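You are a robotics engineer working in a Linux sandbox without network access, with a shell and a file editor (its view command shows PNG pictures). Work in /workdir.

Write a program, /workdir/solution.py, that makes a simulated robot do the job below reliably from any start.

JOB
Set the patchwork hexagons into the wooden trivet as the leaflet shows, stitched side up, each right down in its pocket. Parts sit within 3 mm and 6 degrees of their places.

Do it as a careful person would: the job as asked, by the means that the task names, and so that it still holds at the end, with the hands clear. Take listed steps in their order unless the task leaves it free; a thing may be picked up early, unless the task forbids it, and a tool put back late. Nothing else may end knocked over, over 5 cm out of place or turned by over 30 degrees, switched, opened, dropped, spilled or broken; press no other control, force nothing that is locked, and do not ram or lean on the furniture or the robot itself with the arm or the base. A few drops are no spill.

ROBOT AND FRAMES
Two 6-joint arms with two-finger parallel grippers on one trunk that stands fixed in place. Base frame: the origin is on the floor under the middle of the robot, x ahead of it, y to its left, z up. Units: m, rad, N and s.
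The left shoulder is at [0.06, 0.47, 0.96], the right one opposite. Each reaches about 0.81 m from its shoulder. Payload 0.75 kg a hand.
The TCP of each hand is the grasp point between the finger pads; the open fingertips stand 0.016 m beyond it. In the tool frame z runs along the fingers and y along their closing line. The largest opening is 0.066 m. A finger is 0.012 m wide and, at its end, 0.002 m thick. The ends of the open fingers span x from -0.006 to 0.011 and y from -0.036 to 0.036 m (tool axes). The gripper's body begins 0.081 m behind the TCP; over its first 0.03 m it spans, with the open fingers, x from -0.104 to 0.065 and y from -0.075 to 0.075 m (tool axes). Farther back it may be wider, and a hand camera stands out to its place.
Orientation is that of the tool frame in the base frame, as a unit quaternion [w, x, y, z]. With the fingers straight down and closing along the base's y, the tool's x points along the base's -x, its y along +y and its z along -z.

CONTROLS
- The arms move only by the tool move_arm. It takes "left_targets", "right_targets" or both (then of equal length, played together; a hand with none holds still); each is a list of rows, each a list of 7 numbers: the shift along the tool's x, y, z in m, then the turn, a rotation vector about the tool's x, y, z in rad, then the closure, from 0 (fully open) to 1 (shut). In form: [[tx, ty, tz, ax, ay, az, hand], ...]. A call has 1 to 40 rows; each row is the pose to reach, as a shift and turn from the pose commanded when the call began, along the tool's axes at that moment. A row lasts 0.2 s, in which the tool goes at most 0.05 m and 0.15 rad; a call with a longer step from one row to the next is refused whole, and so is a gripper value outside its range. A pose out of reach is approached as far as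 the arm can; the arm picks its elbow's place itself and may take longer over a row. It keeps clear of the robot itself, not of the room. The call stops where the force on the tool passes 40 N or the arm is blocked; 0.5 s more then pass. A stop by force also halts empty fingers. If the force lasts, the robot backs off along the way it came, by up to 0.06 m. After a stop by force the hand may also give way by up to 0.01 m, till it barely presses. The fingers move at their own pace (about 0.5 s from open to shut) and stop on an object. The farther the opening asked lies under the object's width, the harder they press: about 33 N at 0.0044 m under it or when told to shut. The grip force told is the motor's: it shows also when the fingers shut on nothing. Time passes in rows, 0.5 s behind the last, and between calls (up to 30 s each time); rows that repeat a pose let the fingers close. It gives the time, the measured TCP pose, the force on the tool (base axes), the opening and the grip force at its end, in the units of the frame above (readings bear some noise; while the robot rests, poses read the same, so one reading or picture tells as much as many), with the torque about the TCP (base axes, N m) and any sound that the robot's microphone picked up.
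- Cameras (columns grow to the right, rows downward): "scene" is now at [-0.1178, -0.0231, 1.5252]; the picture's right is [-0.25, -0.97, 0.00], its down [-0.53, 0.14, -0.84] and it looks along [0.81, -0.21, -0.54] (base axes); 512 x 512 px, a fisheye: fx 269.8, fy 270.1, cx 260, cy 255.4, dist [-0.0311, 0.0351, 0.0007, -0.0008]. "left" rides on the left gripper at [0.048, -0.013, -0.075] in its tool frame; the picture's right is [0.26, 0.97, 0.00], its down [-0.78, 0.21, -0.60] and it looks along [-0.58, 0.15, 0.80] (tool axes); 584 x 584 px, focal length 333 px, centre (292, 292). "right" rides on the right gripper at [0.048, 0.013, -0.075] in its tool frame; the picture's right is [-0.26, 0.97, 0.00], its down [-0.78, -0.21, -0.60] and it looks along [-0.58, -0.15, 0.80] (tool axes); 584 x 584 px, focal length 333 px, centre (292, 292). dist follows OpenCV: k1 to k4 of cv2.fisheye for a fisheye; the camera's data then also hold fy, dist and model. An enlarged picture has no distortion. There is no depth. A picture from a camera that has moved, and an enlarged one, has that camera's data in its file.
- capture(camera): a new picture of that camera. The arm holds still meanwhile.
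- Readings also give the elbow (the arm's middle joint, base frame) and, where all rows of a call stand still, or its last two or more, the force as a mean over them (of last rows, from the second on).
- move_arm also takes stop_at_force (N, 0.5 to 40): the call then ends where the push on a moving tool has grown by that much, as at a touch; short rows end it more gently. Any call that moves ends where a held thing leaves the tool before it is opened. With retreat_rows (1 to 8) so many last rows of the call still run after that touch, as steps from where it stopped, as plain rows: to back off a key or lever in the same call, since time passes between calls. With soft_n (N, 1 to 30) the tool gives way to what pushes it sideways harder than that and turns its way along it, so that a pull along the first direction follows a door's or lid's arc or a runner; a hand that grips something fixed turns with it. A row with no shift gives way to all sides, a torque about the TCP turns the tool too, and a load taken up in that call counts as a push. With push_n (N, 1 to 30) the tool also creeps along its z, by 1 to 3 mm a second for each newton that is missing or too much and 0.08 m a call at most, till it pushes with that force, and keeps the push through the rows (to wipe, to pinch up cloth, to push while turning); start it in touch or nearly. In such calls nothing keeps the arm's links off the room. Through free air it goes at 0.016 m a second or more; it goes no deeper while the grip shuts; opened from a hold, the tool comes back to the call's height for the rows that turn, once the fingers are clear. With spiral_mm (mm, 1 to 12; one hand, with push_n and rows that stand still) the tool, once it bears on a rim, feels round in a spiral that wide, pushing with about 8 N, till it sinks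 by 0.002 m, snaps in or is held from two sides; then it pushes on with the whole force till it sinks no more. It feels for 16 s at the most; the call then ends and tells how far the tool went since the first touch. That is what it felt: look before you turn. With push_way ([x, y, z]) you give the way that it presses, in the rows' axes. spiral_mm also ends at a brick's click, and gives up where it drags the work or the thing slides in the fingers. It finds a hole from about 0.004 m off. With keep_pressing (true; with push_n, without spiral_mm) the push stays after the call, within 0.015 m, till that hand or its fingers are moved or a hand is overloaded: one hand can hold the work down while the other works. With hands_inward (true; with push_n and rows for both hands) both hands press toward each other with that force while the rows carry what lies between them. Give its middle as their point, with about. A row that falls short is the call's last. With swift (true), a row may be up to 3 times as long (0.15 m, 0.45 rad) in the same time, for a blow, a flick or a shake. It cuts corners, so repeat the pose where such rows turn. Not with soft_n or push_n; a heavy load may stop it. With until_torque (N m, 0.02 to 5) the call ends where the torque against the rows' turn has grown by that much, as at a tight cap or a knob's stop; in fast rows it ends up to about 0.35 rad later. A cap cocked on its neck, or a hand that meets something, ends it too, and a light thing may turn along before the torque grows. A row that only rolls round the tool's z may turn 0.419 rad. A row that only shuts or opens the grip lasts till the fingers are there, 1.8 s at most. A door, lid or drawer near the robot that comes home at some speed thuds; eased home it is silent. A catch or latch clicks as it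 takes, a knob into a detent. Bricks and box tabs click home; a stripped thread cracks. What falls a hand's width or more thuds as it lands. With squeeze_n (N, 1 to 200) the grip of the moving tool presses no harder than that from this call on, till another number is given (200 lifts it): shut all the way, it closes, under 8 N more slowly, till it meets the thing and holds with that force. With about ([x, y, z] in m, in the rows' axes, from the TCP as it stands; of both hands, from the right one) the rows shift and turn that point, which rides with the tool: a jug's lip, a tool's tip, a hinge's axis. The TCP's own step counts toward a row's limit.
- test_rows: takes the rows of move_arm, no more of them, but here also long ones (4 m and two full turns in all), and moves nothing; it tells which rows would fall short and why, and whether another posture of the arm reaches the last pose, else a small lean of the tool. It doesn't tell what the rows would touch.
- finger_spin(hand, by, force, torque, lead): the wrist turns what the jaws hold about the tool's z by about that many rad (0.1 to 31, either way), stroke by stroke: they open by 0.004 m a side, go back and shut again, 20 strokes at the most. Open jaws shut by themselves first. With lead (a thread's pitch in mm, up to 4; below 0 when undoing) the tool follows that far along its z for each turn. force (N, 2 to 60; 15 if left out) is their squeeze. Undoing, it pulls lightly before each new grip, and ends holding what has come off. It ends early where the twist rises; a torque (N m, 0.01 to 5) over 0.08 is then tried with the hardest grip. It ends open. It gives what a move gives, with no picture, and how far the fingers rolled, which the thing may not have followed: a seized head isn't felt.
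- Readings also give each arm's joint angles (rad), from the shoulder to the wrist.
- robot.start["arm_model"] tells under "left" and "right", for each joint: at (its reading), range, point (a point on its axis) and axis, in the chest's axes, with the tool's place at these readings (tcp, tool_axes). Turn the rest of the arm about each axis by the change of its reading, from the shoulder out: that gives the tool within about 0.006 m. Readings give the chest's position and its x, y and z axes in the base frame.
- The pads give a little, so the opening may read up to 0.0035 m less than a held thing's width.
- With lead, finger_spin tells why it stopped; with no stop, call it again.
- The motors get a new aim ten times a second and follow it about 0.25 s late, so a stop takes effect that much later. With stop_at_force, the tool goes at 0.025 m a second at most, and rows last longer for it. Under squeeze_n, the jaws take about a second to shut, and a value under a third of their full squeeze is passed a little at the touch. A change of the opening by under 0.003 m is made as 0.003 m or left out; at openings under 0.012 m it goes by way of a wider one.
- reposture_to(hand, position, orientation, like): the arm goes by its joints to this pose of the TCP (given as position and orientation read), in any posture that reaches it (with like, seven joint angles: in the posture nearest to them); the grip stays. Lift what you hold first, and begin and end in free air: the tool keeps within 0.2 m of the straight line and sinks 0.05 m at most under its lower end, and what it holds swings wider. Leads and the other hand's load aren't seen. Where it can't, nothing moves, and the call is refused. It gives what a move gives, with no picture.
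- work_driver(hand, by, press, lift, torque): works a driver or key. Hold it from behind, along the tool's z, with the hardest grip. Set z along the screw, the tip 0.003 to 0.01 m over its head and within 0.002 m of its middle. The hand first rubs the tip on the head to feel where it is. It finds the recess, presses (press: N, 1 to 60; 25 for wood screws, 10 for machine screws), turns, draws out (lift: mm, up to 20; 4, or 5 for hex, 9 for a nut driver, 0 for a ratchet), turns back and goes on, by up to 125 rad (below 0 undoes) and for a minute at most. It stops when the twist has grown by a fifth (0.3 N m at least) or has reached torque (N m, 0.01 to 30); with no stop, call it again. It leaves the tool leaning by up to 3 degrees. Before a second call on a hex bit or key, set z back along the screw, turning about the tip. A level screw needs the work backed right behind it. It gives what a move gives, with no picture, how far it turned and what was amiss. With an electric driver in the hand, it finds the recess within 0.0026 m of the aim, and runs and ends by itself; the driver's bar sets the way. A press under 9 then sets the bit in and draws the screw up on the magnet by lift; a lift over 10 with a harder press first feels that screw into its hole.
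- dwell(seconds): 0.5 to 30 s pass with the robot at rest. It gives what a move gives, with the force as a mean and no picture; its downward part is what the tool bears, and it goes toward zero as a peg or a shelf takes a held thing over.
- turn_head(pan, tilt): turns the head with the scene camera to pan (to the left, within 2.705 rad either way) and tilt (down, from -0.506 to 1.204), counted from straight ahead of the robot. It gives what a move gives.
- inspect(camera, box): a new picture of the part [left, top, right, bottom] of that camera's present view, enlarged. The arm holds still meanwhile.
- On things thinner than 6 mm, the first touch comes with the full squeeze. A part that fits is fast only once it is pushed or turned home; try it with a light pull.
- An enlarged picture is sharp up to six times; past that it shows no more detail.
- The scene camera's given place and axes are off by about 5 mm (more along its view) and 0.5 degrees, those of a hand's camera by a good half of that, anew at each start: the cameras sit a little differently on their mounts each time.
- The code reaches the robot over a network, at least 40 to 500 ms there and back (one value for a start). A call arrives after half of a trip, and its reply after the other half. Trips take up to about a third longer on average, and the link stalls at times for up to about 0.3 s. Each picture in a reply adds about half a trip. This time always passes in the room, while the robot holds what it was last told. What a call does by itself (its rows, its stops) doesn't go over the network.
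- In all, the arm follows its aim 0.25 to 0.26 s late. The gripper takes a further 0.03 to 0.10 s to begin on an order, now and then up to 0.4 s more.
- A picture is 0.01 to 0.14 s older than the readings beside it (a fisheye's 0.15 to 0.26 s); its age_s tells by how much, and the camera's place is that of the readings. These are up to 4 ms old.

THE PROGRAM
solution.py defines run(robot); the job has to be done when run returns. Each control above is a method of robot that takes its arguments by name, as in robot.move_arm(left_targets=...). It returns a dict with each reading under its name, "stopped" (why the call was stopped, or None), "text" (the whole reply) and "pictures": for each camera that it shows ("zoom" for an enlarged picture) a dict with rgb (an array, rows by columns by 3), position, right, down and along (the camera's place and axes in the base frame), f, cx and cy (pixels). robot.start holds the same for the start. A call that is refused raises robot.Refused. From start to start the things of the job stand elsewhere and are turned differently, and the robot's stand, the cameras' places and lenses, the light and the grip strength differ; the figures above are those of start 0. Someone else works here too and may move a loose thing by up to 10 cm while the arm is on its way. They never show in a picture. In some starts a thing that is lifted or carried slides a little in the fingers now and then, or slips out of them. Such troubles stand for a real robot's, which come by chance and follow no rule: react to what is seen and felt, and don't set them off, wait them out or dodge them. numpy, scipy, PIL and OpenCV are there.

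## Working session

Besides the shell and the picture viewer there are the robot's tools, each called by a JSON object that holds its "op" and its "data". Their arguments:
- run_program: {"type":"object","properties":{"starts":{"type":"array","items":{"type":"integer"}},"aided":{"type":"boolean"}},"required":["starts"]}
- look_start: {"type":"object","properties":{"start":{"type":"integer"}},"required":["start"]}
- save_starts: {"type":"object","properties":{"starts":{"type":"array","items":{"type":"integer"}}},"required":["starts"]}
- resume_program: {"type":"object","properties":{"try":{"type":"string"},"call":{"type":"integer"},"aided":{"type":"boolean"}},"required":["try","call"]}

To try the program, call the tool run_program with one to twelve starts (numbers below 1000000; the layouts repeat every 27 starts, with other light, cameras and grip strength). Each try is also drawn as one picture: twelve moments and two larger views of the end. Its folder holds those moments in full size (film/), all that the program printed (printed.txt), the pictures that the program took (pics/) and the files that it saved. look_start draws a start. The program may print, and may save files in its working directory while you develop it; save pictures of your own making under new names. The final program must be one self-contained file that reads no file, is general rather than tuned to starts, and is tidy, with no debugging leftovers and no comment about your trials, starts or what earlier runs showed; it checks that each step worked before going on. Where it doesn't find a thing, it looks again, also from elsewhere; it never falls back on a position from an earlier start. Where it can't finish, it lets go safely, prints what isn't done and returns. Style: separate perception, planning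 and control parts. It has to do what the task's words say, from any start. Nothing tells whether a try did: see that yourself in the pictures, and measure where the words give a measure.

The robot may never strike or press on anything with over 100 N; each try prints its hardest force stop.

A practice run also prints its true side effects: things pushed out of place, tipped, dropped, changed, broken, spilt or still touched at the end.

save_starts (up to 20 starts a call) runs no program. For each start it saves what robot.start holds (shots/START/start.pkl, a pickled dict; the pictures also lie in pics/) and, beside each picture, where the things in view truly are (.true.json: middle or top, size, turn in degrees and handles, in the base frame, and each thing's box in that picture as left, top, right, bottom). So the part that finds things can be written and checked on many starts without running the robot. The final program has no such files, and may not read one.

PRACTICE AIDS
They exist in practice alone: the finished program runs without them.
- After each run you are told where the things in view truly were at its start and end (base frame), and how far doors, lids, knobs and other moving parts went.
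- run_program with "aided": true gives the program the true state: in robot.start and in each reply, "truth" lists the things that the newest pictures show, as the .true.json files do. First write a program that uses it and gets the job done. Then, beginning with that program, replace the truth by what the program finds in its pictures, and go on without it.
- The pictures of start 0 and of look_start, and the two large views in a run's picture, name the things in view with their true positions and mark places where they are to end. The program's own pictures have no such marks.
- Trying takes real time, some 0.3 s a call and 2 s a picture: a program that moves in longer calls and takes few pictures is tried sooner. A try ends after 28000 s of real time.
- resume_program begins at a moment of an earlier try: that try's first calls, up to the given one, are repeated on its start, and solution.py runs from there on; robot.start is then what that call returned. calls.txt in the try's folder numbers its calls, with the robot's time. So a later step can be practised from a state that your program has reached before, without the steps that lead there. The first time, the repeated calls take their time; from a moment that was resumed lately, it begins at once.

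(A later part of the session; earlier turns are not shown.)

View /workdir/extra32.png

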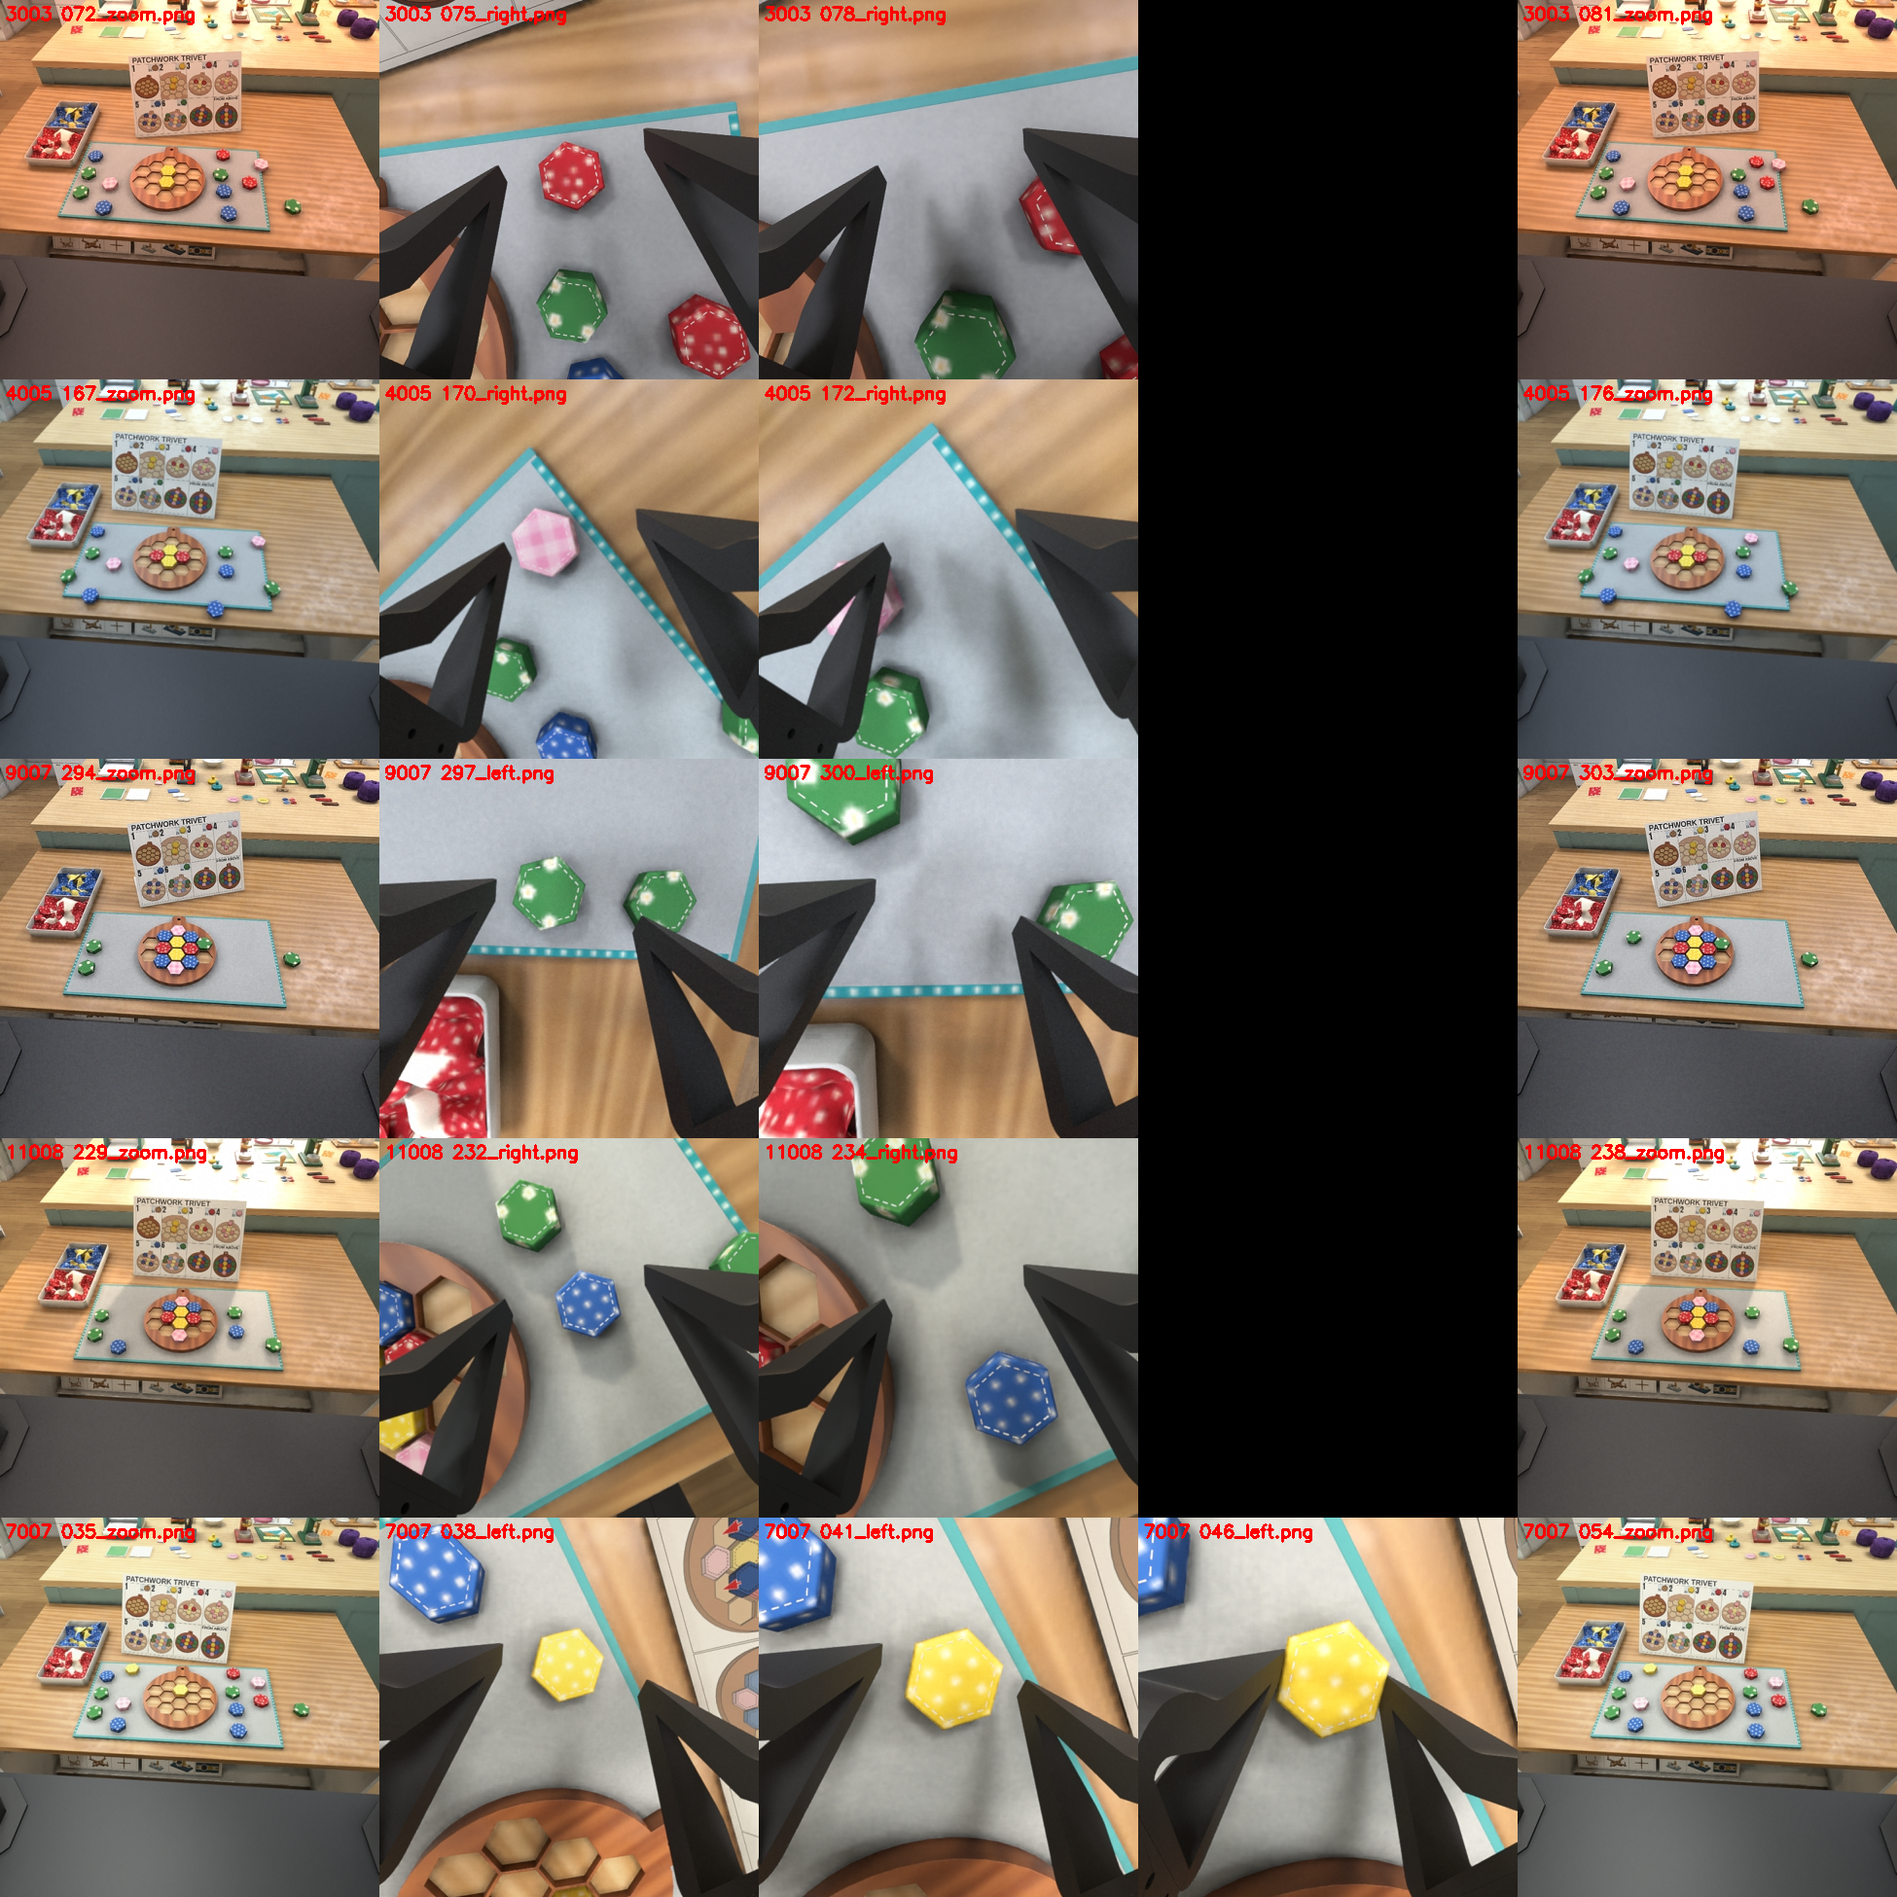

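View /workdir/stitch32.png

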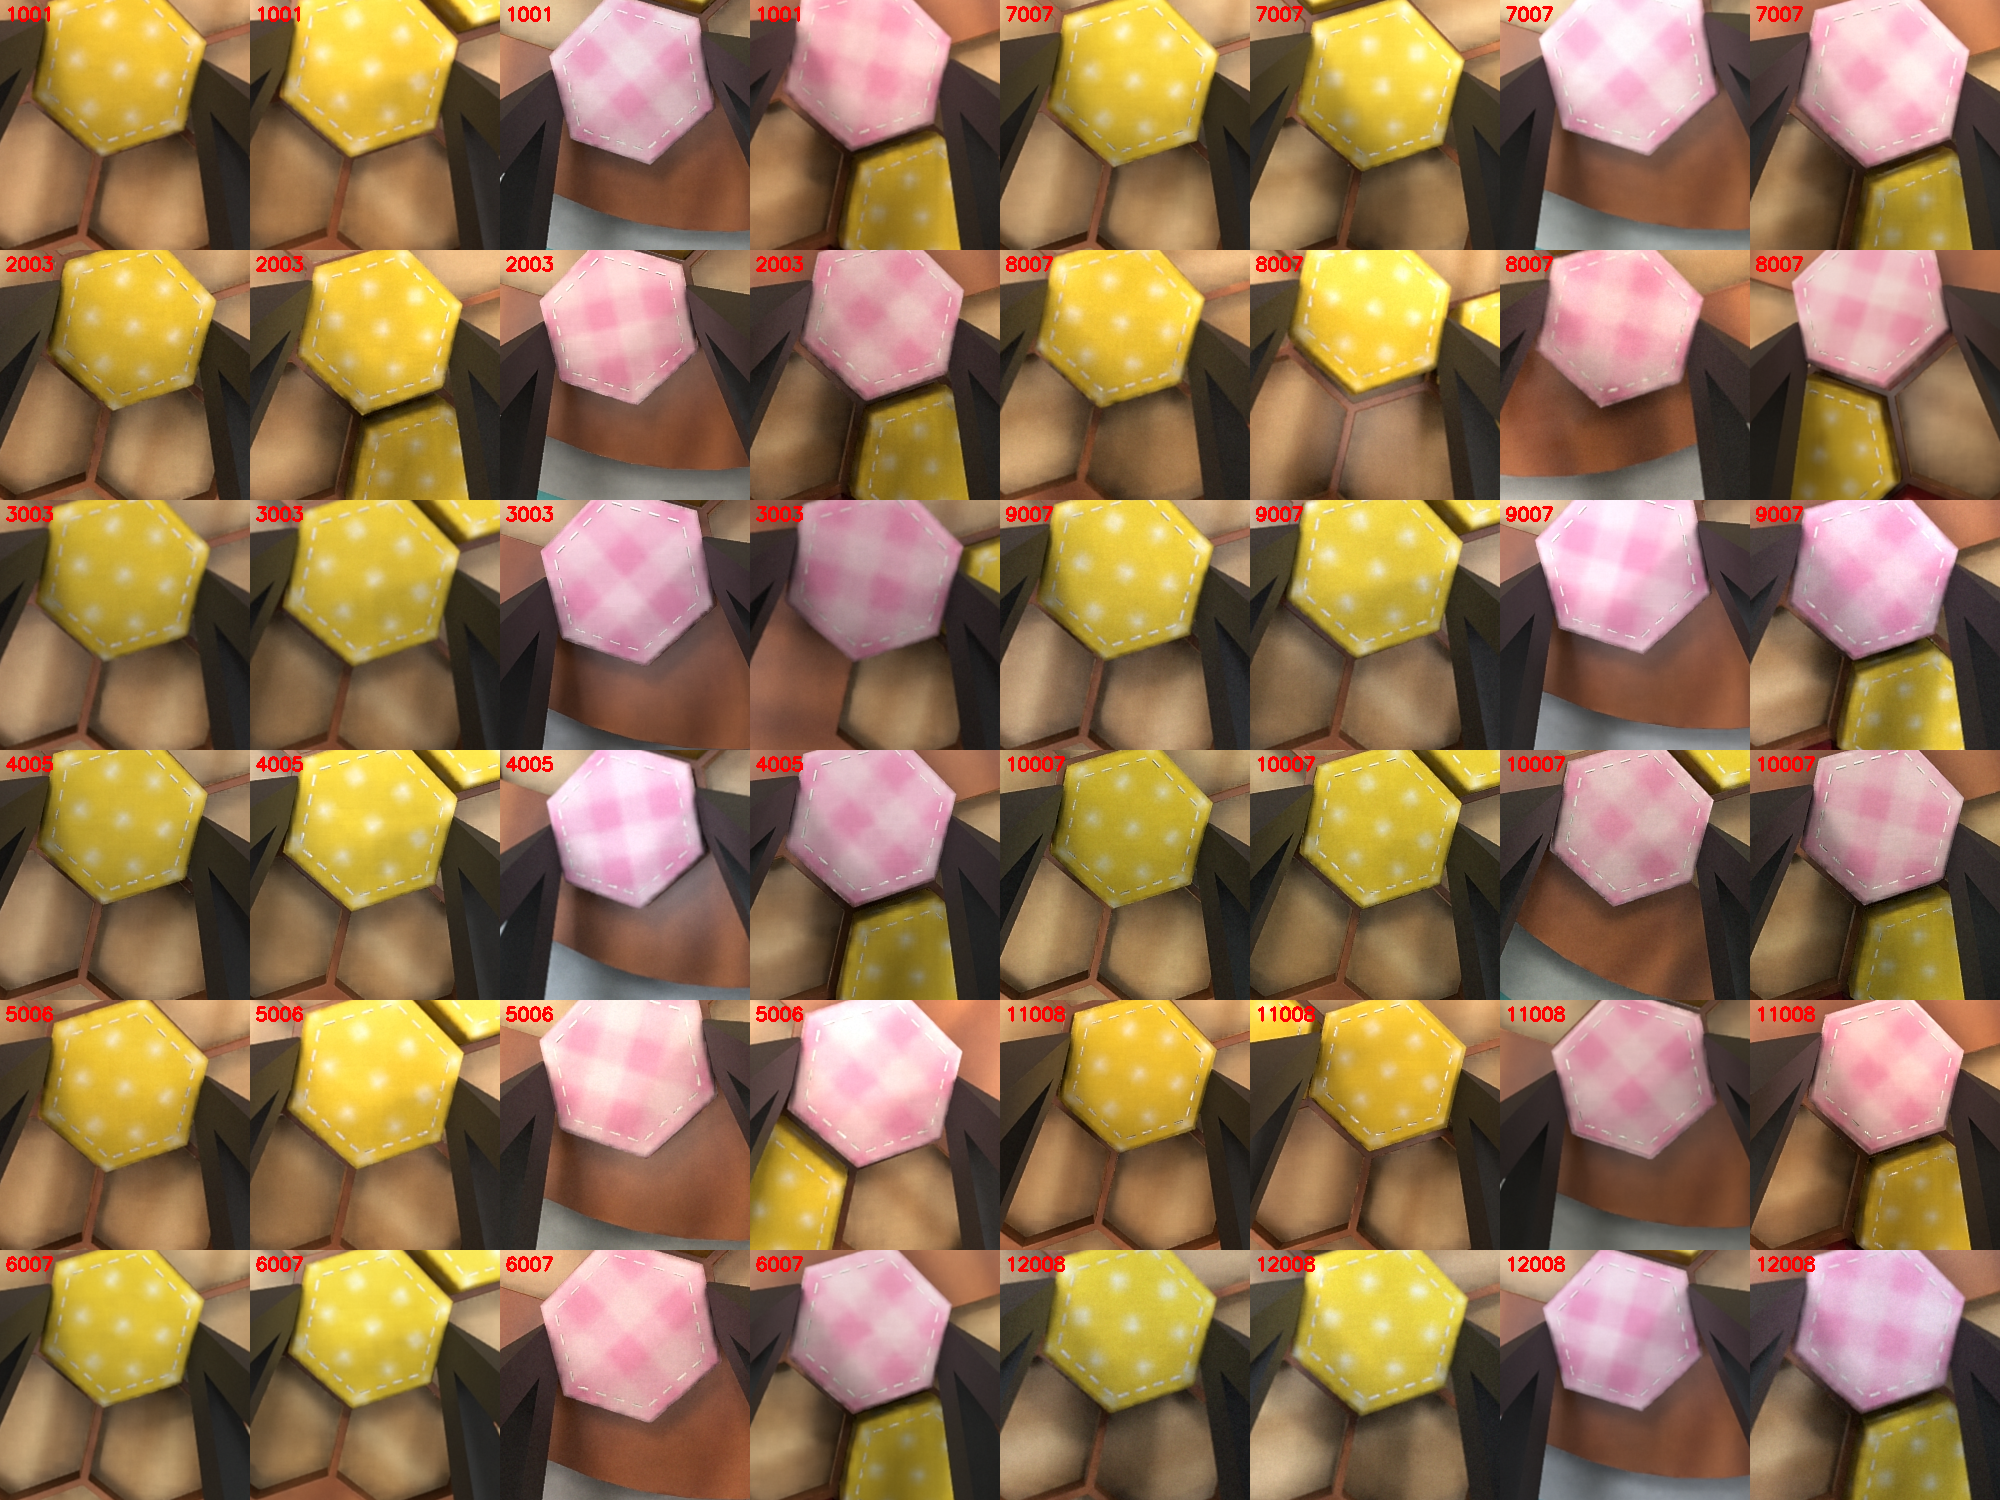

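{"op": "run_program", "data": {"starts": [13500,14338,15582,16555,17800,18935,19801,20775,21915,23052,23971,25106]}}

```text
start 13500: the program ran to its end; ended at 509 s after 355 calls; force stops 0; side effects: none; picture: runs/033_start13500/film.png
truly, at the start (base frame, m): trivet base middle [0.57, 0.05, 0.756], turned -90.0 degrees; yellow hexagon middle [0.604, 0.237, 0.756], turned 118.0 degrees; yellow hexagon middle [0.687, 0.237, 0.756], turned 105.0 degrees; red hexagon middle [0.562, -0.222, 0.756], turned 123.0 degrees; red hexagon middle [0.687, -0.137, 0.756], turned 124.0 degrees; pink hexagon middle [0.704, -0.282, 0.754], turned 30.0 degrees; pink hexagon middle [0.52, 0.237, 0.756], turned 103.0 degrees; blue hexagon middle [0.67, 0.319, 0.756], turned 113.0 degrees; blue hexagon middle [0.437, -0.137, 0.756], turned 145.0 degrees; blue hexagon middle [0.429, 0.251, 0.756], turned 179.0 degrees; blue hexagon middle [0.52, -0.137, 0.756], turned 100.0 degrees; green hexagon middle [0.562, 0.322, 0.756], turned 138.0 degrees; green hexagon middle [0.479, -0.222, 0.756], turned 98.0 degrees; green hexagon middle [0.48, 0.373, 0.756], turned -24.0 degrees; green hexagon middle [0.604, -0.137, 0.756], turned 98.0 degrees; trivet parts board middle [0.562, 0.05, 0.744], turned -90.0 degrees
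truly, at the end (base frame, m): trivet base middle [0.572, 0.047, 0.756], turned -91.0 degrees; yellow hexagon middle [0.534, 0.048, 0.766], turned 89.0 degrees; yellow hexagon middle [0.584, 0.047, 0.766], turned 89.0 degrees; red hexagon middle [0.559, 0.005, 0.766], turned -151.0 degrees; red hexagon middle [0.561, 0.091, 0.766], turned 149.0 degrees; pink hexagon middle [0.634, 0.046, 0.766], turned 89.0 degrees; pink hexagon middle [0.484, 0.049, 0.766], turned 89.0 degrees; blue hexagon middle [0.51, 0.092, 0.766], turned 89.0 degrees; blue hexagon middle [0.608, 0.003, 0.766], turned 149.0 degrees; blue hexagon middle [0.61, 0.09, 0.766], turned 88.0 degrees; blue hexagon middle [0.509, 0.005, 0.766], turned 149.0 degrees; green hexagon middle [0.536, 0.135, 0.766], turned 149.0 degrees; green hexagon middle [0.583, -0.04, 0.766], turned 149.0 degrees; green hexagon middle [0.586, 0.134, 0.766], turned -91.0 degrees; green hexagon middle [0.532, -0.039, 0.766], turned 149.0 degrees
Done: all hexagons sit in their pockets.

start 14338: the program ran to its end; ended at 637 s after 417 calls; force stops 0; side effects: none; picture: runs/033_start14338/film.png
truly, at the start (base frame, m): trivet base middle [0.576, -0.057, 0.756], turned -90.0 degrees; yellow hexagon middle [0.611, 0.13, 0.756], turned 118.0 degrees; yellow hexagon middle [0.694, 0.13, 0.756], turned 105.0 degrees; red hexagon middle [0.568, -0.329, 0.756], turned 122.0 degrees; red hexagon middle [0.723, -0.233, 0.756], turned -48.0 degrees; pink hexagon middle [0.651, -0.329, 0.756], turned 91.0 degrees; pink hexagon middle [0.527, 0.13, 0.756], turned 103.0 degrees; blue hexagon middle [0.66, 0.234, 0.756], turned -8.0 degrees; blue hexagon middle [0.384, -0.16, 0.754], turned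 75.0 degrees; blue hexagon middle [0.407, 0.163, 0.756], turned 5.0 degrees; blue hexagon middle [0.526, -0.244, 0.756], turned 99.0 degrees; green hexagon middle [0.569, 0.215, 0.756], turned 138.0 degrees; green hexagon middle [0.464, -0.329, 0.756], turned 68.0 degrees; green hexagon middle [0.486, 0.215, 0.756], turned 127.0 degrees; green hexagon middle [0.61, -0.244, 0.756], turned 97.0 degrees; trivet parts board middle [0.568, -0.057, 0.744], turned -90.0 degrees
truly, at the end (base frame, m): trivet base middle [0.584, -0.055, 0.756], turned -90.0 degrees; yellow hexagon middle [0.545, -0.055, 0.766], turned 90.0 degrees; yellow hexagon middle [0.596, -0.054, 0.766], turned 149.0 degrees; red hexagon middle [0.571, -0.098, 0.766], turned 150.0 degrees; red hexagon middle [0.57, -0.012, 0.766], turned -30.0 degrees; pink hexagon middle [0.646, -0.055, 0.766], turned 150.0 degrees; pink hexagon middle [0.496, -0.055, 0.766], turned 30.0 degrees; blue hexagon middle [0.621, -0.098, 0.766], turned 30.0 degrees; blue hexagon middle [0.62, -0.011, 0.766], turned 90.0 degrees; blue hexagon middle [0.521, -0.098, 0.766], turned 29.0 degrees; blue hexagon middle [0.52, -0.011, 0.766], turned 150.0 degrees; green hexagon middle [0.546, 0.032, 0.766], turned 150.0 degrees; green hexagon middle [0.545, -0.142, 0.766], turned 90.0 degrees; green hexagon middle [0.596, 0.032, 0.766], turned 90.0 degrees; green hexagon middle [0.596, -0.141, 0.766], turned 90.0 degrees
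Done: all hexagons sit in their pockets.

start 15582: the program ran to its end; ended at 603 s after 348 calls; force stops 0; side effects: none; picture: runs/033_start15582/film.png
truly, at the start (base frame, m): trivet base middle [0.47, 0.15, 0.756], turned -90.0 degrees; yellow hexagon middle [0.504, 0.337, 0.756], turned 118.0 degrees; yellow hexagon middle [0.587, 0.337, 0.756], turned 105.0 degrees; red hexagon middle [0.462, -0.122, 0.756], turned 123.0 degrees; red hexagon middle [0.611, -0.038, 0.756], turned 58.0 degrees; pink hexagon middle [0.559, -0.159, 0.756], turned 11.0 degrees; pink hexagon middle [0.42, 0.337, 0.756], turned 103.0 degrees; blue hexagon middle [0.545, 0.414, 0.756], turned 164.0 degrees; blue hexagon middle [0.284, -0.036, 0.755], turned 71.0 degrees; blue hexagon middle [0.337, 0.337, 0.756], turned 136.0 degrees; blue hexagon middle [0.42, -0.037, 0.756], turned 100.0 degrees; green hexagon middle [0.462, 0.422, 0.756], turned 138.0 degrees; green hexagon middle [0.434, -0.252, 0.749], turned -144.0 degrees; green hexagon middle [0.368, 0.441, 0.756], turned -178.0 degrees; green hexagon middle [0.504, -0.037, 0.756], turned 98.0 degrees; trivet parts board middle [0.462, 0.15, 0.744], turned -90.0 degrees
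truly, at the end (base frame, m): trivet base middle [0.476, 0.149, 0.756], turned -91.0 degrees; yellow hexagon middle [0.488, 0.149, 0.766], turned 90.0 degrees; yellow hexagon middle [0.438, 0.149, 0.766], turned 89.0 degrees; red hexagon middle [0.462, 0.106, 0.766], turned 149.0 degrees; red hexagon middle [0.463, 0.192, 0.766], turned 29.0 degrees; pink hexagon middle [0.387, 0.15, 0.766], turned 29.0 degrees; pink hexagon middle [0.538, 0.148, 0.766], turned 90.0 degrees; blue hexagon middle [0.513, 0.192, 0.766], turned 149.0 degrees; blue hexagon middle [0.412, 0.107, 0.766], turned 29.0 degrees; blue hexagon middle [0.413, 0.193, 0.766], turned 149.0 degrees; blue hexagon middle [0.512, 0.105, 0.766], turned 150.0 degrees; green hexagon middle [0.489, 0.235, 0.766], turned 89.0 degrees; green hexagon middle [0.437, 0.062, 0.766], turned -90.0 degrees; green hexagon middle [0.438, 0.236, 0.766], turned 149.0 degrees; green hexagon middle [0.487, 0.062, 0.766], turned 89.0 degrees; red napkin middle [0.595, 0.574, 0.762], its own corners [[0.506, 0.659, 0.759], [0.505, 0.494, 0.744], [0.674, 0.493, 0.771], [0.67, 0.659, 0.779]], 42% lying open
Done: all hexagons sit in their pockets.

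start 16555: the program ran to its end; ended at 673 s after 385 calls; force stops 0; side effects: none; picture: runs/033_start16555/film.png
truly, at the start (base frame, m): trivet base middle [0.523, 0.09, 0.756], turned -89.0 degrees; yellow hexagon middle [0.555, 0.277, 0.756], turned 119.0 degrees; yellow hexagon middle [0.638, 0.278, 0.756], turned 105.0 degrees; red hexagon middle [0.518, -0.182, 0.756], turned 123.0 degrees; red hexagon middle [0.648, -0.113, 0.756], turned -91.0 degrees; pink hexagon middle [0.601, -0.181, 0.756], turned 91.0 degrees; pink hexagon middle [0.471, 0.277, 0.756], turned 104.0 degrees; blue hexagon middle [0.62, 0.358, 0.756], turned 2.0 degrees; blue hexagon middle [0.341, -0.008, 0.755], turned -7.0 degrees; blue hexagon middle [0.348, 0.34, 0.756], turned 171.0 degrees; blue hexagon middle [0.453, -0.093, 0.756], turned 48.0 degrees; green hexagon middle [0.489, 0.397, 0.756], turned -104.0 degrees; green hexagon middle [0.377, -0.19, 0.756], turned -171.0 degrees; green hexagon middle [0.381, 0.408, 0.756], turned 173.0 degrees; green hexagon middle [0.559, -0.097, 0.756], turned 98.0 degrees; trivet parts board middle [0.515, 0.09, 0.744], turned -89.0 degrees
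truly, at the end (base frame, m): trivet base middle [0.526, 0.091, 0.756], turned -90.0 degrees; yellow hexagon middle [0.537, 0.091, 0.766], turned 90.0 degrees; yellow hexagon middle [0.488, 0.091, 0.766], turned 90.0 degrees; red hexagon middle [0.512, 0.048, 0.766], turned 150.0 degrees; red hexagon middle [0.513, 0.135, 0.766], turned -150.0 degrees; pink hexagon middle [0.587, 0.091, 0.766], turned 90.0 degrees; pink hexagon middle [0.438, 0.091, 0.766], turned 30.0 degrees; blue hexagon middle [0.562, 0.048, 0.766], turned -30.0 degrees; blue hexagon middle [0.462, 0.048, 0.766], turned -30.0 degrees; blue hexagon middle [0.463, 0.135, 0.766], turned 150.0 degrees; blue hexagon middle [0.563, 0.134, 0.766], turned 30.0 degrees; green hexagon middle [0.538, 0.178, 0.766], turned -150.0 degrees; green hexagon middle [0.537, 0.004, 0.766], turned -150.0 degrees; green hexagon middle [0.488, 0.178, 0.766], turned 150.0 degrees; green hexagon middle [0.487, 0.005, 0.766], turned 90.0 degrees; red napkin middle [0.645, 0.524, 0.762], its own corners [[0.556, 0.609, 0.759], [0.555, 0.444, 0.744], [0.724, 0.443, 0.771], [0.72, 0.609, 0.779]], 42% lying open
Done: all hexagons sit in their pockets.

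start 17800: the program ran to its end; ended at 494 s after 322 calls; force stops 0; side effects: none; picture: runs/033_start17800/film.png
truly, at the start (base frame, m): trivet base middle [0.52, 0.05, 0.756], turned -90.0 degrees; yellow hexagon middle [0.554, 0.237, 0.756], turned 118.0 degrees; yellow hexagon middle [0.637, 0.237, 0.756], turned 105.0 degrees; red hexagon middle [0.512, -0.222, 0.756], turned 123.0 degrees; red hexagon middle [0.637, -0.137, 0.756], turned 124.0 degrees; pink hexagon middle [0.595, -0.222, 0.756], turned 91.0 degrees; pink hexagon middle [0.47, 0.237, 0.756], turned 103.0 degrees; blue hexagon middle [0.603, 0.334, 0.756], turned 54.0 degrees; blue hexagon middle [0.337, -0.098, 0.755], turned -80.0 degrees; blue hexagon middle [0.371, 0.224, 0.756], turned 139.0 degrees; blue hexagon middle [0.47, -0.137, 0.756], turned 100.0 degrees; green hexagon middle [0.508, 0.377, 0.755], turned -77.0 degrees; green hexagon middle [0.408, -0.239, 0.756], turned 154.0 degrees; green hexagon middle [0.429, 0.322, 0.756], turned 127.0 degrees; green hexagon middle [0.554, -0.137, 0.756], turned 98.0 degrees; trivet parts board middle [0.512, 0.05, 0.744], turned -90.0 degrees
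truly, at the end (base frame, m): trivet base middle [0.523, 0.048, 0.756], turned -90.0 degrees; yellow hexagon middle [0.535, 0.048, 0.766], turned 91.0 degrees; yellow hexagon middle [0.485, 0.048, 0.766], turned 90.0 degrees; red hexagon middle [0.51, 0.004, 0.766], turned 150.0 degrees; red hexagon middle [0.511, 0.091, 0.766], turned 150.0 degrees; pink hexagon middle [0.435, 0.048, 0.766], turned 149.0 degrees; pink hexagon middle [0.585, 0.048, 0.766], turned 29.0 degrees; blue hexagon middle [0.56, 0.004, 0.766], turned -30.0 degrees; blue hexagon middle [0.56, 0.091, 0.766], turned -90.0 degrees; blue hexagon middle [0.46, 0.091, 0.766], turned 150.0 degrees; blue hexagon middle [0.46, 0.005, 0.766], turned 90.0 degrees; green hexagon middle [0.535, 0.134, 0.766], turned -90.0 degrees; green hexagon middle [0.485, -0.039, 0.766], turned -150.0 degrees; green hexagon middle [0.485, 0.135, 0.766], turned 150.0 degrees; green hexagon middle [0.535, -0.039, 0.766], turned 90.0 degrees; red napkin middle [0.645, 0.474, 0.762], its own corners [[0.556, 0.559, 0.759], [0.555, 0.394, 0.744], [0.724, 0.394, 0.771], [0.72, 0.559, 0.779]], 42% lying open
Done: all hexagons sit in their pockets.

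start 18935: the program ran to its end; ended at 556 s after 382 calls; force stops 0; side effects: none; picture: runs/033_start18935/film.png
truly, at the start (base frame, m): trivet base middle [0.567, 0.036, 0.756], turned -91.0 degrees; yellow hexagon middle [0.604, 0.223, 0.756], turned 117.0 degrees; yellow hexagon middle [0.716, 0.244, 0.756], turned -173.0 degrees; red hexagon middle [0.554, -0.236, 0.756], turned 122.0 degrees; red hexagon middle [0.681, -0.153, 0.756], turned 124.0 degrees; pink hexagon middle [0.642, -0.282, 0.756], turned 66.0 degrees; pink hexagon middle [0.52, 0.224, 0.756], turned 102.0 degrees; blue hexagon middle [0.661, 0.322, 0.756], turned 145.0 degrees; blue hexagon middle [0.41, -0.142, 0.756], turned -84.0 degrees; blue hexagon middle [0.43, 0.263, 0.756], turned -12.0 degrees; blue hexagon middle [0.514, -0.15, 0.756], turned 99.0 degrees; green hexagon middle [0.563, 0.308, 0.756], turned 137.0 degrees; green hexagon middle [0.462, -0.271, 0.756], turned -7.0 degrees; green hexagon middle [0.465, 0.356, 0.756], turned -30.0 degrees; green hexagon middle [0.598, -0.151, 0.756], turned 97.0 degrees; trivet parts board middle [0.559, 0.036, 0.744], turned -91.0 degrees
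truly, at the end (base frame, m): trivet base middle [0.571, 0.031, 0.756], turned -91.0 degrees; yellow hexagon middle [0.533, 0.032, 0.766], turned 89.0 degrees; yellow hexagon middle [0.582, 0.031, 0.766], turned 149.0 degrees; red hexagon middle [0.557, -0.012, 0.766], turned 149.0 degrees; red hexagon middle [0.558, 0.074, 0.766], turned 149.0 degrees; pink hexagon middle [0.633, 0.031, 0.766], turned 89.0 degrees; pink hexagon middle [0.483, 0.032, 0.766], turned 89.0 degrees; blue hexagon middle [0.508, 0.076, 0.766], turned 149.0 degrees; blue hexagon middle [0.607, -0.012, 0.766], turned -31.0 degrees; blue hexagon middle [0.608, 0.074, 0.766], turned -91.0 degrees; blue hexagon middle [0.507, -0.011, 0.766], turned 149.0 degrees; green hexagon middle [0.583, 0.118, 0.766], turned 150.0 degrees; green hexagon middle [0.582, -0.056, 0.766], turned 30.0 degrees; green hexagon middle [0.533, 0.119, 0.766], turned -31.0 degrees; green hexagon middle [0.531, -0.055, 0.766], turned 149.0 degrees
Done: all hexagons sit in their pockets.

start 19801: the program ran to its end; ended at 515 s after 341 calls; force stops 1, the hardest at 40 N; side effects: none; picture: runs/033_start19801/film.png
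truly, at the start (base frame, m): trivet base middle [0.52, 0.1, 0.756], turned -90.0 degrees; yellow hexagon middle [0.554, 0.287, 0.756], turned 118.0 degrees; yellow hexagon middle [0.637, 0.287, 0.756], turned 105.0 degrees; red hexagon middle [0.512, -0.172, 0.756], turned 123.0 degrees; red hexagon middle [0.649, -0.076, 0.756], turned 176.0 degrees; pink hexagon middle [0.605, -0.177, 0.756], turned -147.0 degrees; pink hexagon middle [0.47, 0.287, 0.756], turned 103.0 degrees; blue hexagon middle [0.595, 0.372, 0.756], turned 107.0 degrees; blue hexagon middle [0.364, -0.074, 0.756], turned -23.0 degrees; blue hexagon middle [0.387, 0.287, 0.756], turned 136.0 degrees; blue hexagon middle [0.47, -0.087, 0.756], turned 100.0 degrees; green hexagon middle [0.512, 0.372, 0.756], turned 138.0 degrees; green hexagon middle [0.523, -0.286, 0.749], turned -71.0 degrees; green hexagon middle [0.405, 0.387, 0.756], turned -119.0 degrees; green hexagon middle [0.539, -0.078, 0.756], turned -172.0 degrees; trivet parts board middle [0.512, 0.1, 0.744], turned -90.0 degrees
truly, at the end (base frame, m): trivet base middle [0.523, 0.098, 0.756], turned -90.0 degrees; yellow hexagon middle [0.534, 0.098, 0.766], turned 90.0 degrees; yellow hexagon middle [0.485, 0.098, 0.766], turned 90.0 degrees; red hexagon middle [0.51, 0.055, 0.766], turned 150.0 degrees; red hexagon middle [0.51, 0.142, 0.766], turned -90.0 degrees; pink hexagon middle [0.435, 0.099, 0.766], turned -90.0 degrees; pink hexagon middle [0.585, 0.098, 0.766], turned 30.0 degrees; blue hexagon middle [0.56, 0.142, 0.766], turned 90.0 degrees; blue hexagon middle [0.56, 0.055, 0.766], turned -30.0 degrees; blue hexagon middle [0.46, 0.142, 0.766], turned 149.0 degrees; blue hexagon middle [0.459, 0.055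, 0.766], turned 90.0 degrees; green hexagon middle [0.536, 0.185, 0.766], turned 150.0 degrees; green hexagon middle [0.535, 0.011, 0.766], turned -30.0 degrees; green hexagon middle [0.485, 0.185, 0.766], turned -151.0 degrees; green hexagon middle [0.485, 0.012, 0.766], turned -150.0 degrees; red napkin middle [0.645, 0.524, 0.762], its own corners [[0.556, 0.609, 0.759], [0.555, 0.444, 0.744], [0.724, 0.443, 0.771], [0.72, 0.609, 0.779]], 42% lying open
Done: all hexagons sit in their pockets.

start 20775: the program ran to its end; ended at 472 s after 334 calls; force stops 0; side effects: none; picture: runs/033_start20775/film.png
truly, at the start (base frame, m): trivet base middle [0.52, 0.1, 0.756], turned -90.0 degrees; yellow hexagon middle [0.554, 0.287, 0.756], turned 118.0 degrees; yellow hexagon middle [0.65, 0.285, 0.756], turned -129.0 degrees; red hexagon middle [0.512, -0.172, 0.756], turned 123.0 degrees; red hexagon middle [0.665, -0.069, 0.756], turned 168.0 degrees; pink hexagon middle [0.615, -0.219, 0.756], turned 122.0 degrees; pink hexagon middle [0.47, 0.287, 0.756], turned 103.0 degrees; blue hexagon middle [0.595, 0.372, 0.756], turned 107.0 degrees; blue hexagon middle [0.356, -0.089, 0.756], turned -20.0 degrees; blue hexagon middle [0.387, 0.287, 0.756], turned 136.0 degrees; blue hexagon middle [0.47, -0.087, 0.756], turned 100.0 degrees; green hexagon middle [0.512, 0.372, 0.756], turned 138.0 degrees; green hexagon middle [0.417, -0.289, 0.749], turned -9.0 degrees; green hexagon middle [0.429, 0.372, 0.756], turned 127.0 degrees; green hexagon middle [0.554, -0.087, 0.756], turned 98.0 degrees; trivet parts board middle [0.512, 0.1, 0.744], turned -90.0 degrees
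truly, at the end (base frame, m): trivet base middle [0.522, 0.099, 0.756], turned -91.0 degrees; yellow hexagon middle [0.534, 0.099, 0.766], turned 89.0 degrees; yellow hexagon middle [0.485, 0.1, 0.766], turned -90.0 degrees; red hexagon middle [0.509, 0.056, 0.766], turned 150.0 degrees; red hexagon middle [0.51, 0.143, 0.766], turned -91.0 degrees; pink hexagon middle [0.434, 0.101, 0.766], turned 150.0 degrees; pink hexagon middle [0.585, 0.099, 0.766], turned 30.0 degrees; blue hexagon middle [0.559, 0.143, 0.766], turned 89.0 degrees; blue hexagon middle [0.559, 0.056, 0.766], turned -30.0 degrees; blue hexagon middle [0.46, 0.143, 0.766], turned 149.0 degrees; blue hexagon middle [0.459, 0.057, 0.766], turned 149.0 degrees; green hexagon middle [0.536, 0.186, 0.766], turned 149.0 degrees; green hexagon middle [0.534, 0.012, 0.766], turned 30.0 degrees; green hexagon middle [0.485, 0.186, 0.766], turned 89.0 degrees; green hexagon middle [0.484, 0.013, 0.766], turned 149.0 degrees; red napkin middle [0.645, 0.524, 0.762], its own corners [[0.556, 0.609, 0.759], [0.555, 0.444, 0.744], [0.724, 0.443, 0.771], [0.72, 0.609, 0.779]], 42% lying open
Done: all hexagons sit in their pockets.

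start 21915: the program ran to its end; ended at 477 s after 350 calls; force stops 1, the hardest at 40 N; side effects: none; picture: runs/033_start21915/film.png
truly, at the start (base frame, m): trivet base middle [0.47, 0.1, 0.756], turned -90.0 degrees; yellow hexagon middle [0.504, 0.287, 0.756], turned 118.0 degrees; yellow hexagon middle [0.62, 0.315, 0.756], turned -99.0 degrees; red hexagon middle [0.462, -0.172, 0.756], turned 123.0 degrees; red hexagon middle [0.587, -0.087, 0.756], turned 124.0 degrees; pink hexagon middle [0.536, -0.196, 0.756], turned 89.0 degrees; pink hexagon middle [0.42, 0.287, 0.756], turned 103.0 degrees; blue hexagon middle [0.551, 0.389, 0.756], turned 107.0 degrees; blue hexagon middle [0.308, -0.093, 0.756], turned -147.0 degrees; blue hexagon middle [0.3, 0.283, 0.756], turned -39.0 degrees; blue hexagon middle [0.424, -0.072, 0.756], turned -117.0 degrees; green hexagon middle [0.457, 0.412, 0.756], turned -14.0 degrees; green hexagon middle [0.365, -0.2, 0.756], turned 101.0 degrees; green hexagon middle [0.328, 0.381, 0.756], turned 133.0 degrees; green hexagon middle [0.504, -0.087, 0.756], turned 98.0 degrees; trivet parts board middle [0.462, 0.1, 0.744], turned -90.0 degrees
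truly, at the end (base frame, m): trivet base middle [0.477, 0.099, 0.756], turned -89.0 degrees; yellow hexagon middle [0.438, 0.098, 0.766], turned 91.0 degrees; yellow hexagon middle [0.488, 0.1, 0.766], turned -149.0 degrees; red hexagon middle [0.463, 0.142, 0.766], turned 151.0 degrees; red hexagon middle [0.465, 0.055, 0.766], turned 151.0 degrees; pink hexagon middle [0.388, 0.097, 0.766], turned 152.0 degrees; pink hexagon middle [0.538, 0.101, 0.766], turned 91.0 degrees; blue hexagon middle [0.414, 0.054, 0.766], turned 91.0 degrees; blue hexagon middle [0.512, 0.143, 0.766], turned -149.0 degrees; blue hexagon middle [0.413, 0.141, 0.766], turned -29.0 degrees; blue hexagon middle [0.514, 0.057, 0.766], turned -88.0 degrees; green hexagon middle [0.487, 0.186, 0.766], turned -29.0 degrees; green hexagon middle [0.44, 0.011, 0.766], turned 91.0 degrees; green hexagon middle [0.436, 0.185, 0.766], turned 151.0 degrees; green hexagon middle [0.491, 0.013, 0.766], turned 91.0 degrees; red napkin middle [0.595, 0.524, 0.762], its own corners [[0.506, 0.609, 0.759], [0.505, 0.444, 0.744], [0.674, 0.443, 0.771], [0.67, 0.609, 0.779]], 42% lying open
Done: all hexagons sit in their pockets.

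start 23052: the program ran to its end; ended at 505 s after 334 calls; force stops 0; side effects: none; picture: runs/033_start23052/film.png
truly, at the start (base frame, m): trivet base middle [0.52, 0.0, 0.756], turned -90.0 degrees; yellow hexagon middle [0.554, 0.187, 0.756], turned 118.0 degrees; yellow hexagon middle [0.665, 0.179, 0.756], turned -6.0 degrees; red hexagon middle [0.512, -0.272, 0.756], turned 123.0 degrees; red hexagon middle [0.648, -0.173, 0.756], turned 10.0 degrees; pink hexagon middle [0.602, -0.29, 0.756], turned -162.0 degrees; pink hexagon middle [0.47, 0.187, 0.756], turned 103.0 degrees; blue hexagon middle [0.595, 0.272, 0.756], turned 107.0 degrees; blue hexagon middle [0.387, -0.187, 0.756], turned 145.0 degrees; blue hexagon middle [0.387, 0.187, 0.756], turned 136.0 degrees; blue hexagon middle [0.47, -0.187, 0.756], turned 100.0 degrees; green hexagon middle [0.52, 0.293, 0.756], turned -167.0 degrees; green hexagon middle [0.435, -0.325, 0.755], turned -105.0 degrees; green hexagon middle [0.419, 0.313, 0.756], turned 110.0 degrees; green hexagon middle [0.554, -0.187, 0.756], turned 98.0 degrees; trivet parts board middle [0.512, 0.0, 0.744], turned -90.0 degrees
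truly, at the end (base frame, m): trivet base middle [0.522, -0.001, 0.756], turned -90.0 degrees; yellow hexagon middle [0.534, -0.001, 0.766], turned 90.0 degrees; yellow hexagon middle [0.484, -0.001, 0.766], turned -30.0 degrees; red hexagon middle [0.509, 0.042, 0.766], turned 151.0 degrees; red hexagon middle [0.509, -0.044, 0.766], turned 30.0 degrees; pink hexagon middle [0.434, -0.001, 0.766], turned -150.0 degrees; pink hexagon middle [0.584, -0.001, 0.766], turned 30.0 degrees; blue hexagon middle [0.459, 0.042, 0.766], turned 90.0 degrees; blue hexagon middle [0.559, -0.044, 0.766], turned 150.0 degrees; blue hexagon middle [0.559, 0.042, 0.766], turned 150.0 degrees; blue hexagon middle [0.458, -0.044, 0.766], turned 90.0 degrees; green hexagon middle [0.484, -0.088, 0.766], turned 150.0 degrees; green hexagon middle [0.483, 0.086, 0.766], turned -30.0 degrees; green hexagon middle [0.534, 0.085, 0.766], turned 90.0 degrees; green hexagon middle [0.534, -0.087, 0.766], turned 90.0 degrees
Done: all hexagons sit in their pockets.

start 23971: the program ran to its end; ended at 594 s after 329 calls; force stops 0; side effects: none; picture: runs/033_start23971/film.png
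truly, at the start (base frame, m): trivet base middle [0.47, 0.133, 0.756], turned -88.0 degrees; yellow hexagon middle [0.499, 0.321, 0.756], turned 120.0 degrees; yellow hexagon middle [0.582, 0.323, 0.756], turned 106.0 degrees; red hexagon middle [0.47, -0.139, 0.756], turned 124.0 degrees; red hexagon middle [0.592, -0.051, 0.756], turned 126.0 degrees; pink hexagon middle [0.558, -0.183, 0.756], turned -14.0 degrees; pink hexagon middle [0.415, 0.319, 0.756], turned 105.0 degrees; blue hexagon middle [0.538, 0.407, 0.756], turned 108.0 degrees; blue hexagon middle [0.289, -0.072, 0.754], turned -11.0 degrees; blue hexagon middle [0.302, 0.308, 0.756], turned -31.0 degrees; blue hexagon middle [0.425, -0.055, 0.756], turned 101.0 degrees; green hexagon middle [0.455, 0.405, 0.756], turned 139.0 degrees; green hexagon middle [0.415, -0.254, 0.749], turned 165.0 degrees; green hexagon middle [0.372, 0.403, 0.756], turned 129.0 degrees; green hexagon middle [0.509, -0.053, 0.756], turned 99.0 degrees; trivet parts board middle [0.462, 0.133, 0.744], turned -88.0 degrees
truly, at the end (base frame, m): trivet base middle [0.475, 0.133, 0.756], turned -90.0 degrees; yellow hexagon middle [0.437, 0.133, 0.766], turned 90.0 degrees; yellow hexagon middle [0.487, 0.133, 0.766], turned 90.0 degrees; red hexagon middle [0.462, 0.09, 0.766], turned 150.0 degrees; red hexagon middle [0.462, 0.177, 0.766], turned 91.0 degrees; pink hexagon middle [0.387, 0.133, 0.766], turned 30.0 degrees; pink hexagon middle [0.537, 0.133, 0.766], turned 90.0 degrees; blue hexagon middle [0.412, 0.09, 0.766], turned 90.0 degrees; blue hexagon middle [0.512, 0.09, 0.766], turned 30.0 degrees; blue hexagon middle [0.411, 0.176, 0.766], turned -29.0 degrees; blue hexagon middle [0.511, 0.177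, 0.766], turned 90.0 degrees; green hexagon middle [0.486, 0.22, 0.766], turned 90.0 degrees; green hexagon middle [0.487, 0.046, 0.766], turned -149.0 degrees; green hexagon middle [0.436, 0.22, 0.766], turned 90.0 degrees; green hexagon middle [0.438, 0.047, 0.766], turned 91.0 degrees; red napkin middle [0.595, 0.574, 0.762], its own corners [[0.506, 0.659, 0.759], [0.505, 0.494, 0.744], [0.674, 0.493, 0.771], [0.67, 0.659, 0.779]], 42% lying open
Done: all hexagons sit in their pockets.

start 25106: the program ran to its end; ended at 531 s after 367 calls; force stops 0; side effects: none; picture: runs/033_start25106/film.png
truly, at the start (base frame, m): trivet base middle [0.528, 0.09, 0.756], turned -87.0 degrees; yellow hexagon middle [0.552, 0.279, 0.756], turned 121.0 degrees; yellow hexagon middle [0.635, 0.283, 0.756], turned 108.0 degrees; red hexagon middle [0.535, -0.182, 0.756], turned 126.0 degrees; red hexagon middle [0.655, -0.09, 0.756], turned 128.0 degrees; pink hexagon middle [0.633, -0.213, 0.756], turned 22.0 degrees; pink hexagon middle [0.468, 0.274, 0.756], turned 106.0 degrees; blue hexagon middle [0.608, 0.359, 0.756], turned 88.0 degrees; blue hexagon middle [0.389, -0.092, 0.756], turned 94.0 degrees; blue hexagon middle [0.385, 0.269, 0.756], turned 139.0 degrees; blue hexagon middle [0.489, -0.1, 0.756], turned 103.0 degrees; green hexagon middle [0.505, 0.361, 0.756], turned 141.0 degrees; green hexagon middle [0.426, -0.204, 0.756], turned 89.0 degrees; green hexagon middle [0.422, 0.357, 0.756], turned 130.0 degrees; green hexagon middle [0.572, -0.095, 0.756], turned 101.0 degrees; trivet parts board middle [0.52, 0.09, 0.744], turned -87.0 degrees
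truly, at the end (base frame, m): trivet base middle [0.532, 0.09, 0.756], turned -89.0 degrees; yellow hexagon middle [0.544, 0.09, 0.766], turned 91.0 degrees; yellow hexagon middle [0.494, 0.089, 0.766], turned 91.0 degrees; red hexagon middle [0.52, 0.046, 0.766], turned -149.0 degrees; red hexagon middle [0.518, 0.132, 0.766], turned 151.0 degrees; pink hexagon middle [0.444, 0.088, 0.766], turned 92.0 degrees; pink hexagon middle [0.594, 0.091, 0.766], turned 31.0 degrees; blue hexagon middle [0.568, 0.133, 0.766], turned 91.0 degrees; blue hexagon middle [0.468, 0.131, 0.766], turned 91.0 degrees; blue hexagon middle [0.57, 0.047, 0.766], turned 91.0 degrees; blue hexagon middle [0.47, 0.044, 0.766], turned 151.0 degrees; green hexagon middle [0.543, 0.176, 0.766], turned 151.0 degrees; green hexagon middle [0.546, 0.003, 0.766], turned 151.0 degrees; green hexagon middle [0.492, 0.175, 0.766], turned 91.0 degrees; green hexagon middle [0.496, 0.002, 0.766], turned 151.0 degrees; red napkin middle [0.645, 0.524, 0.762], its own corners [[0.556, 0.609, 0.759], [0.555, 0.444, 0.744], [0.724, 0.444, 0.771], [0.72, 0.609, 0.779]], 42% lying open
Done: all hexagons sit in their pockets.
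```

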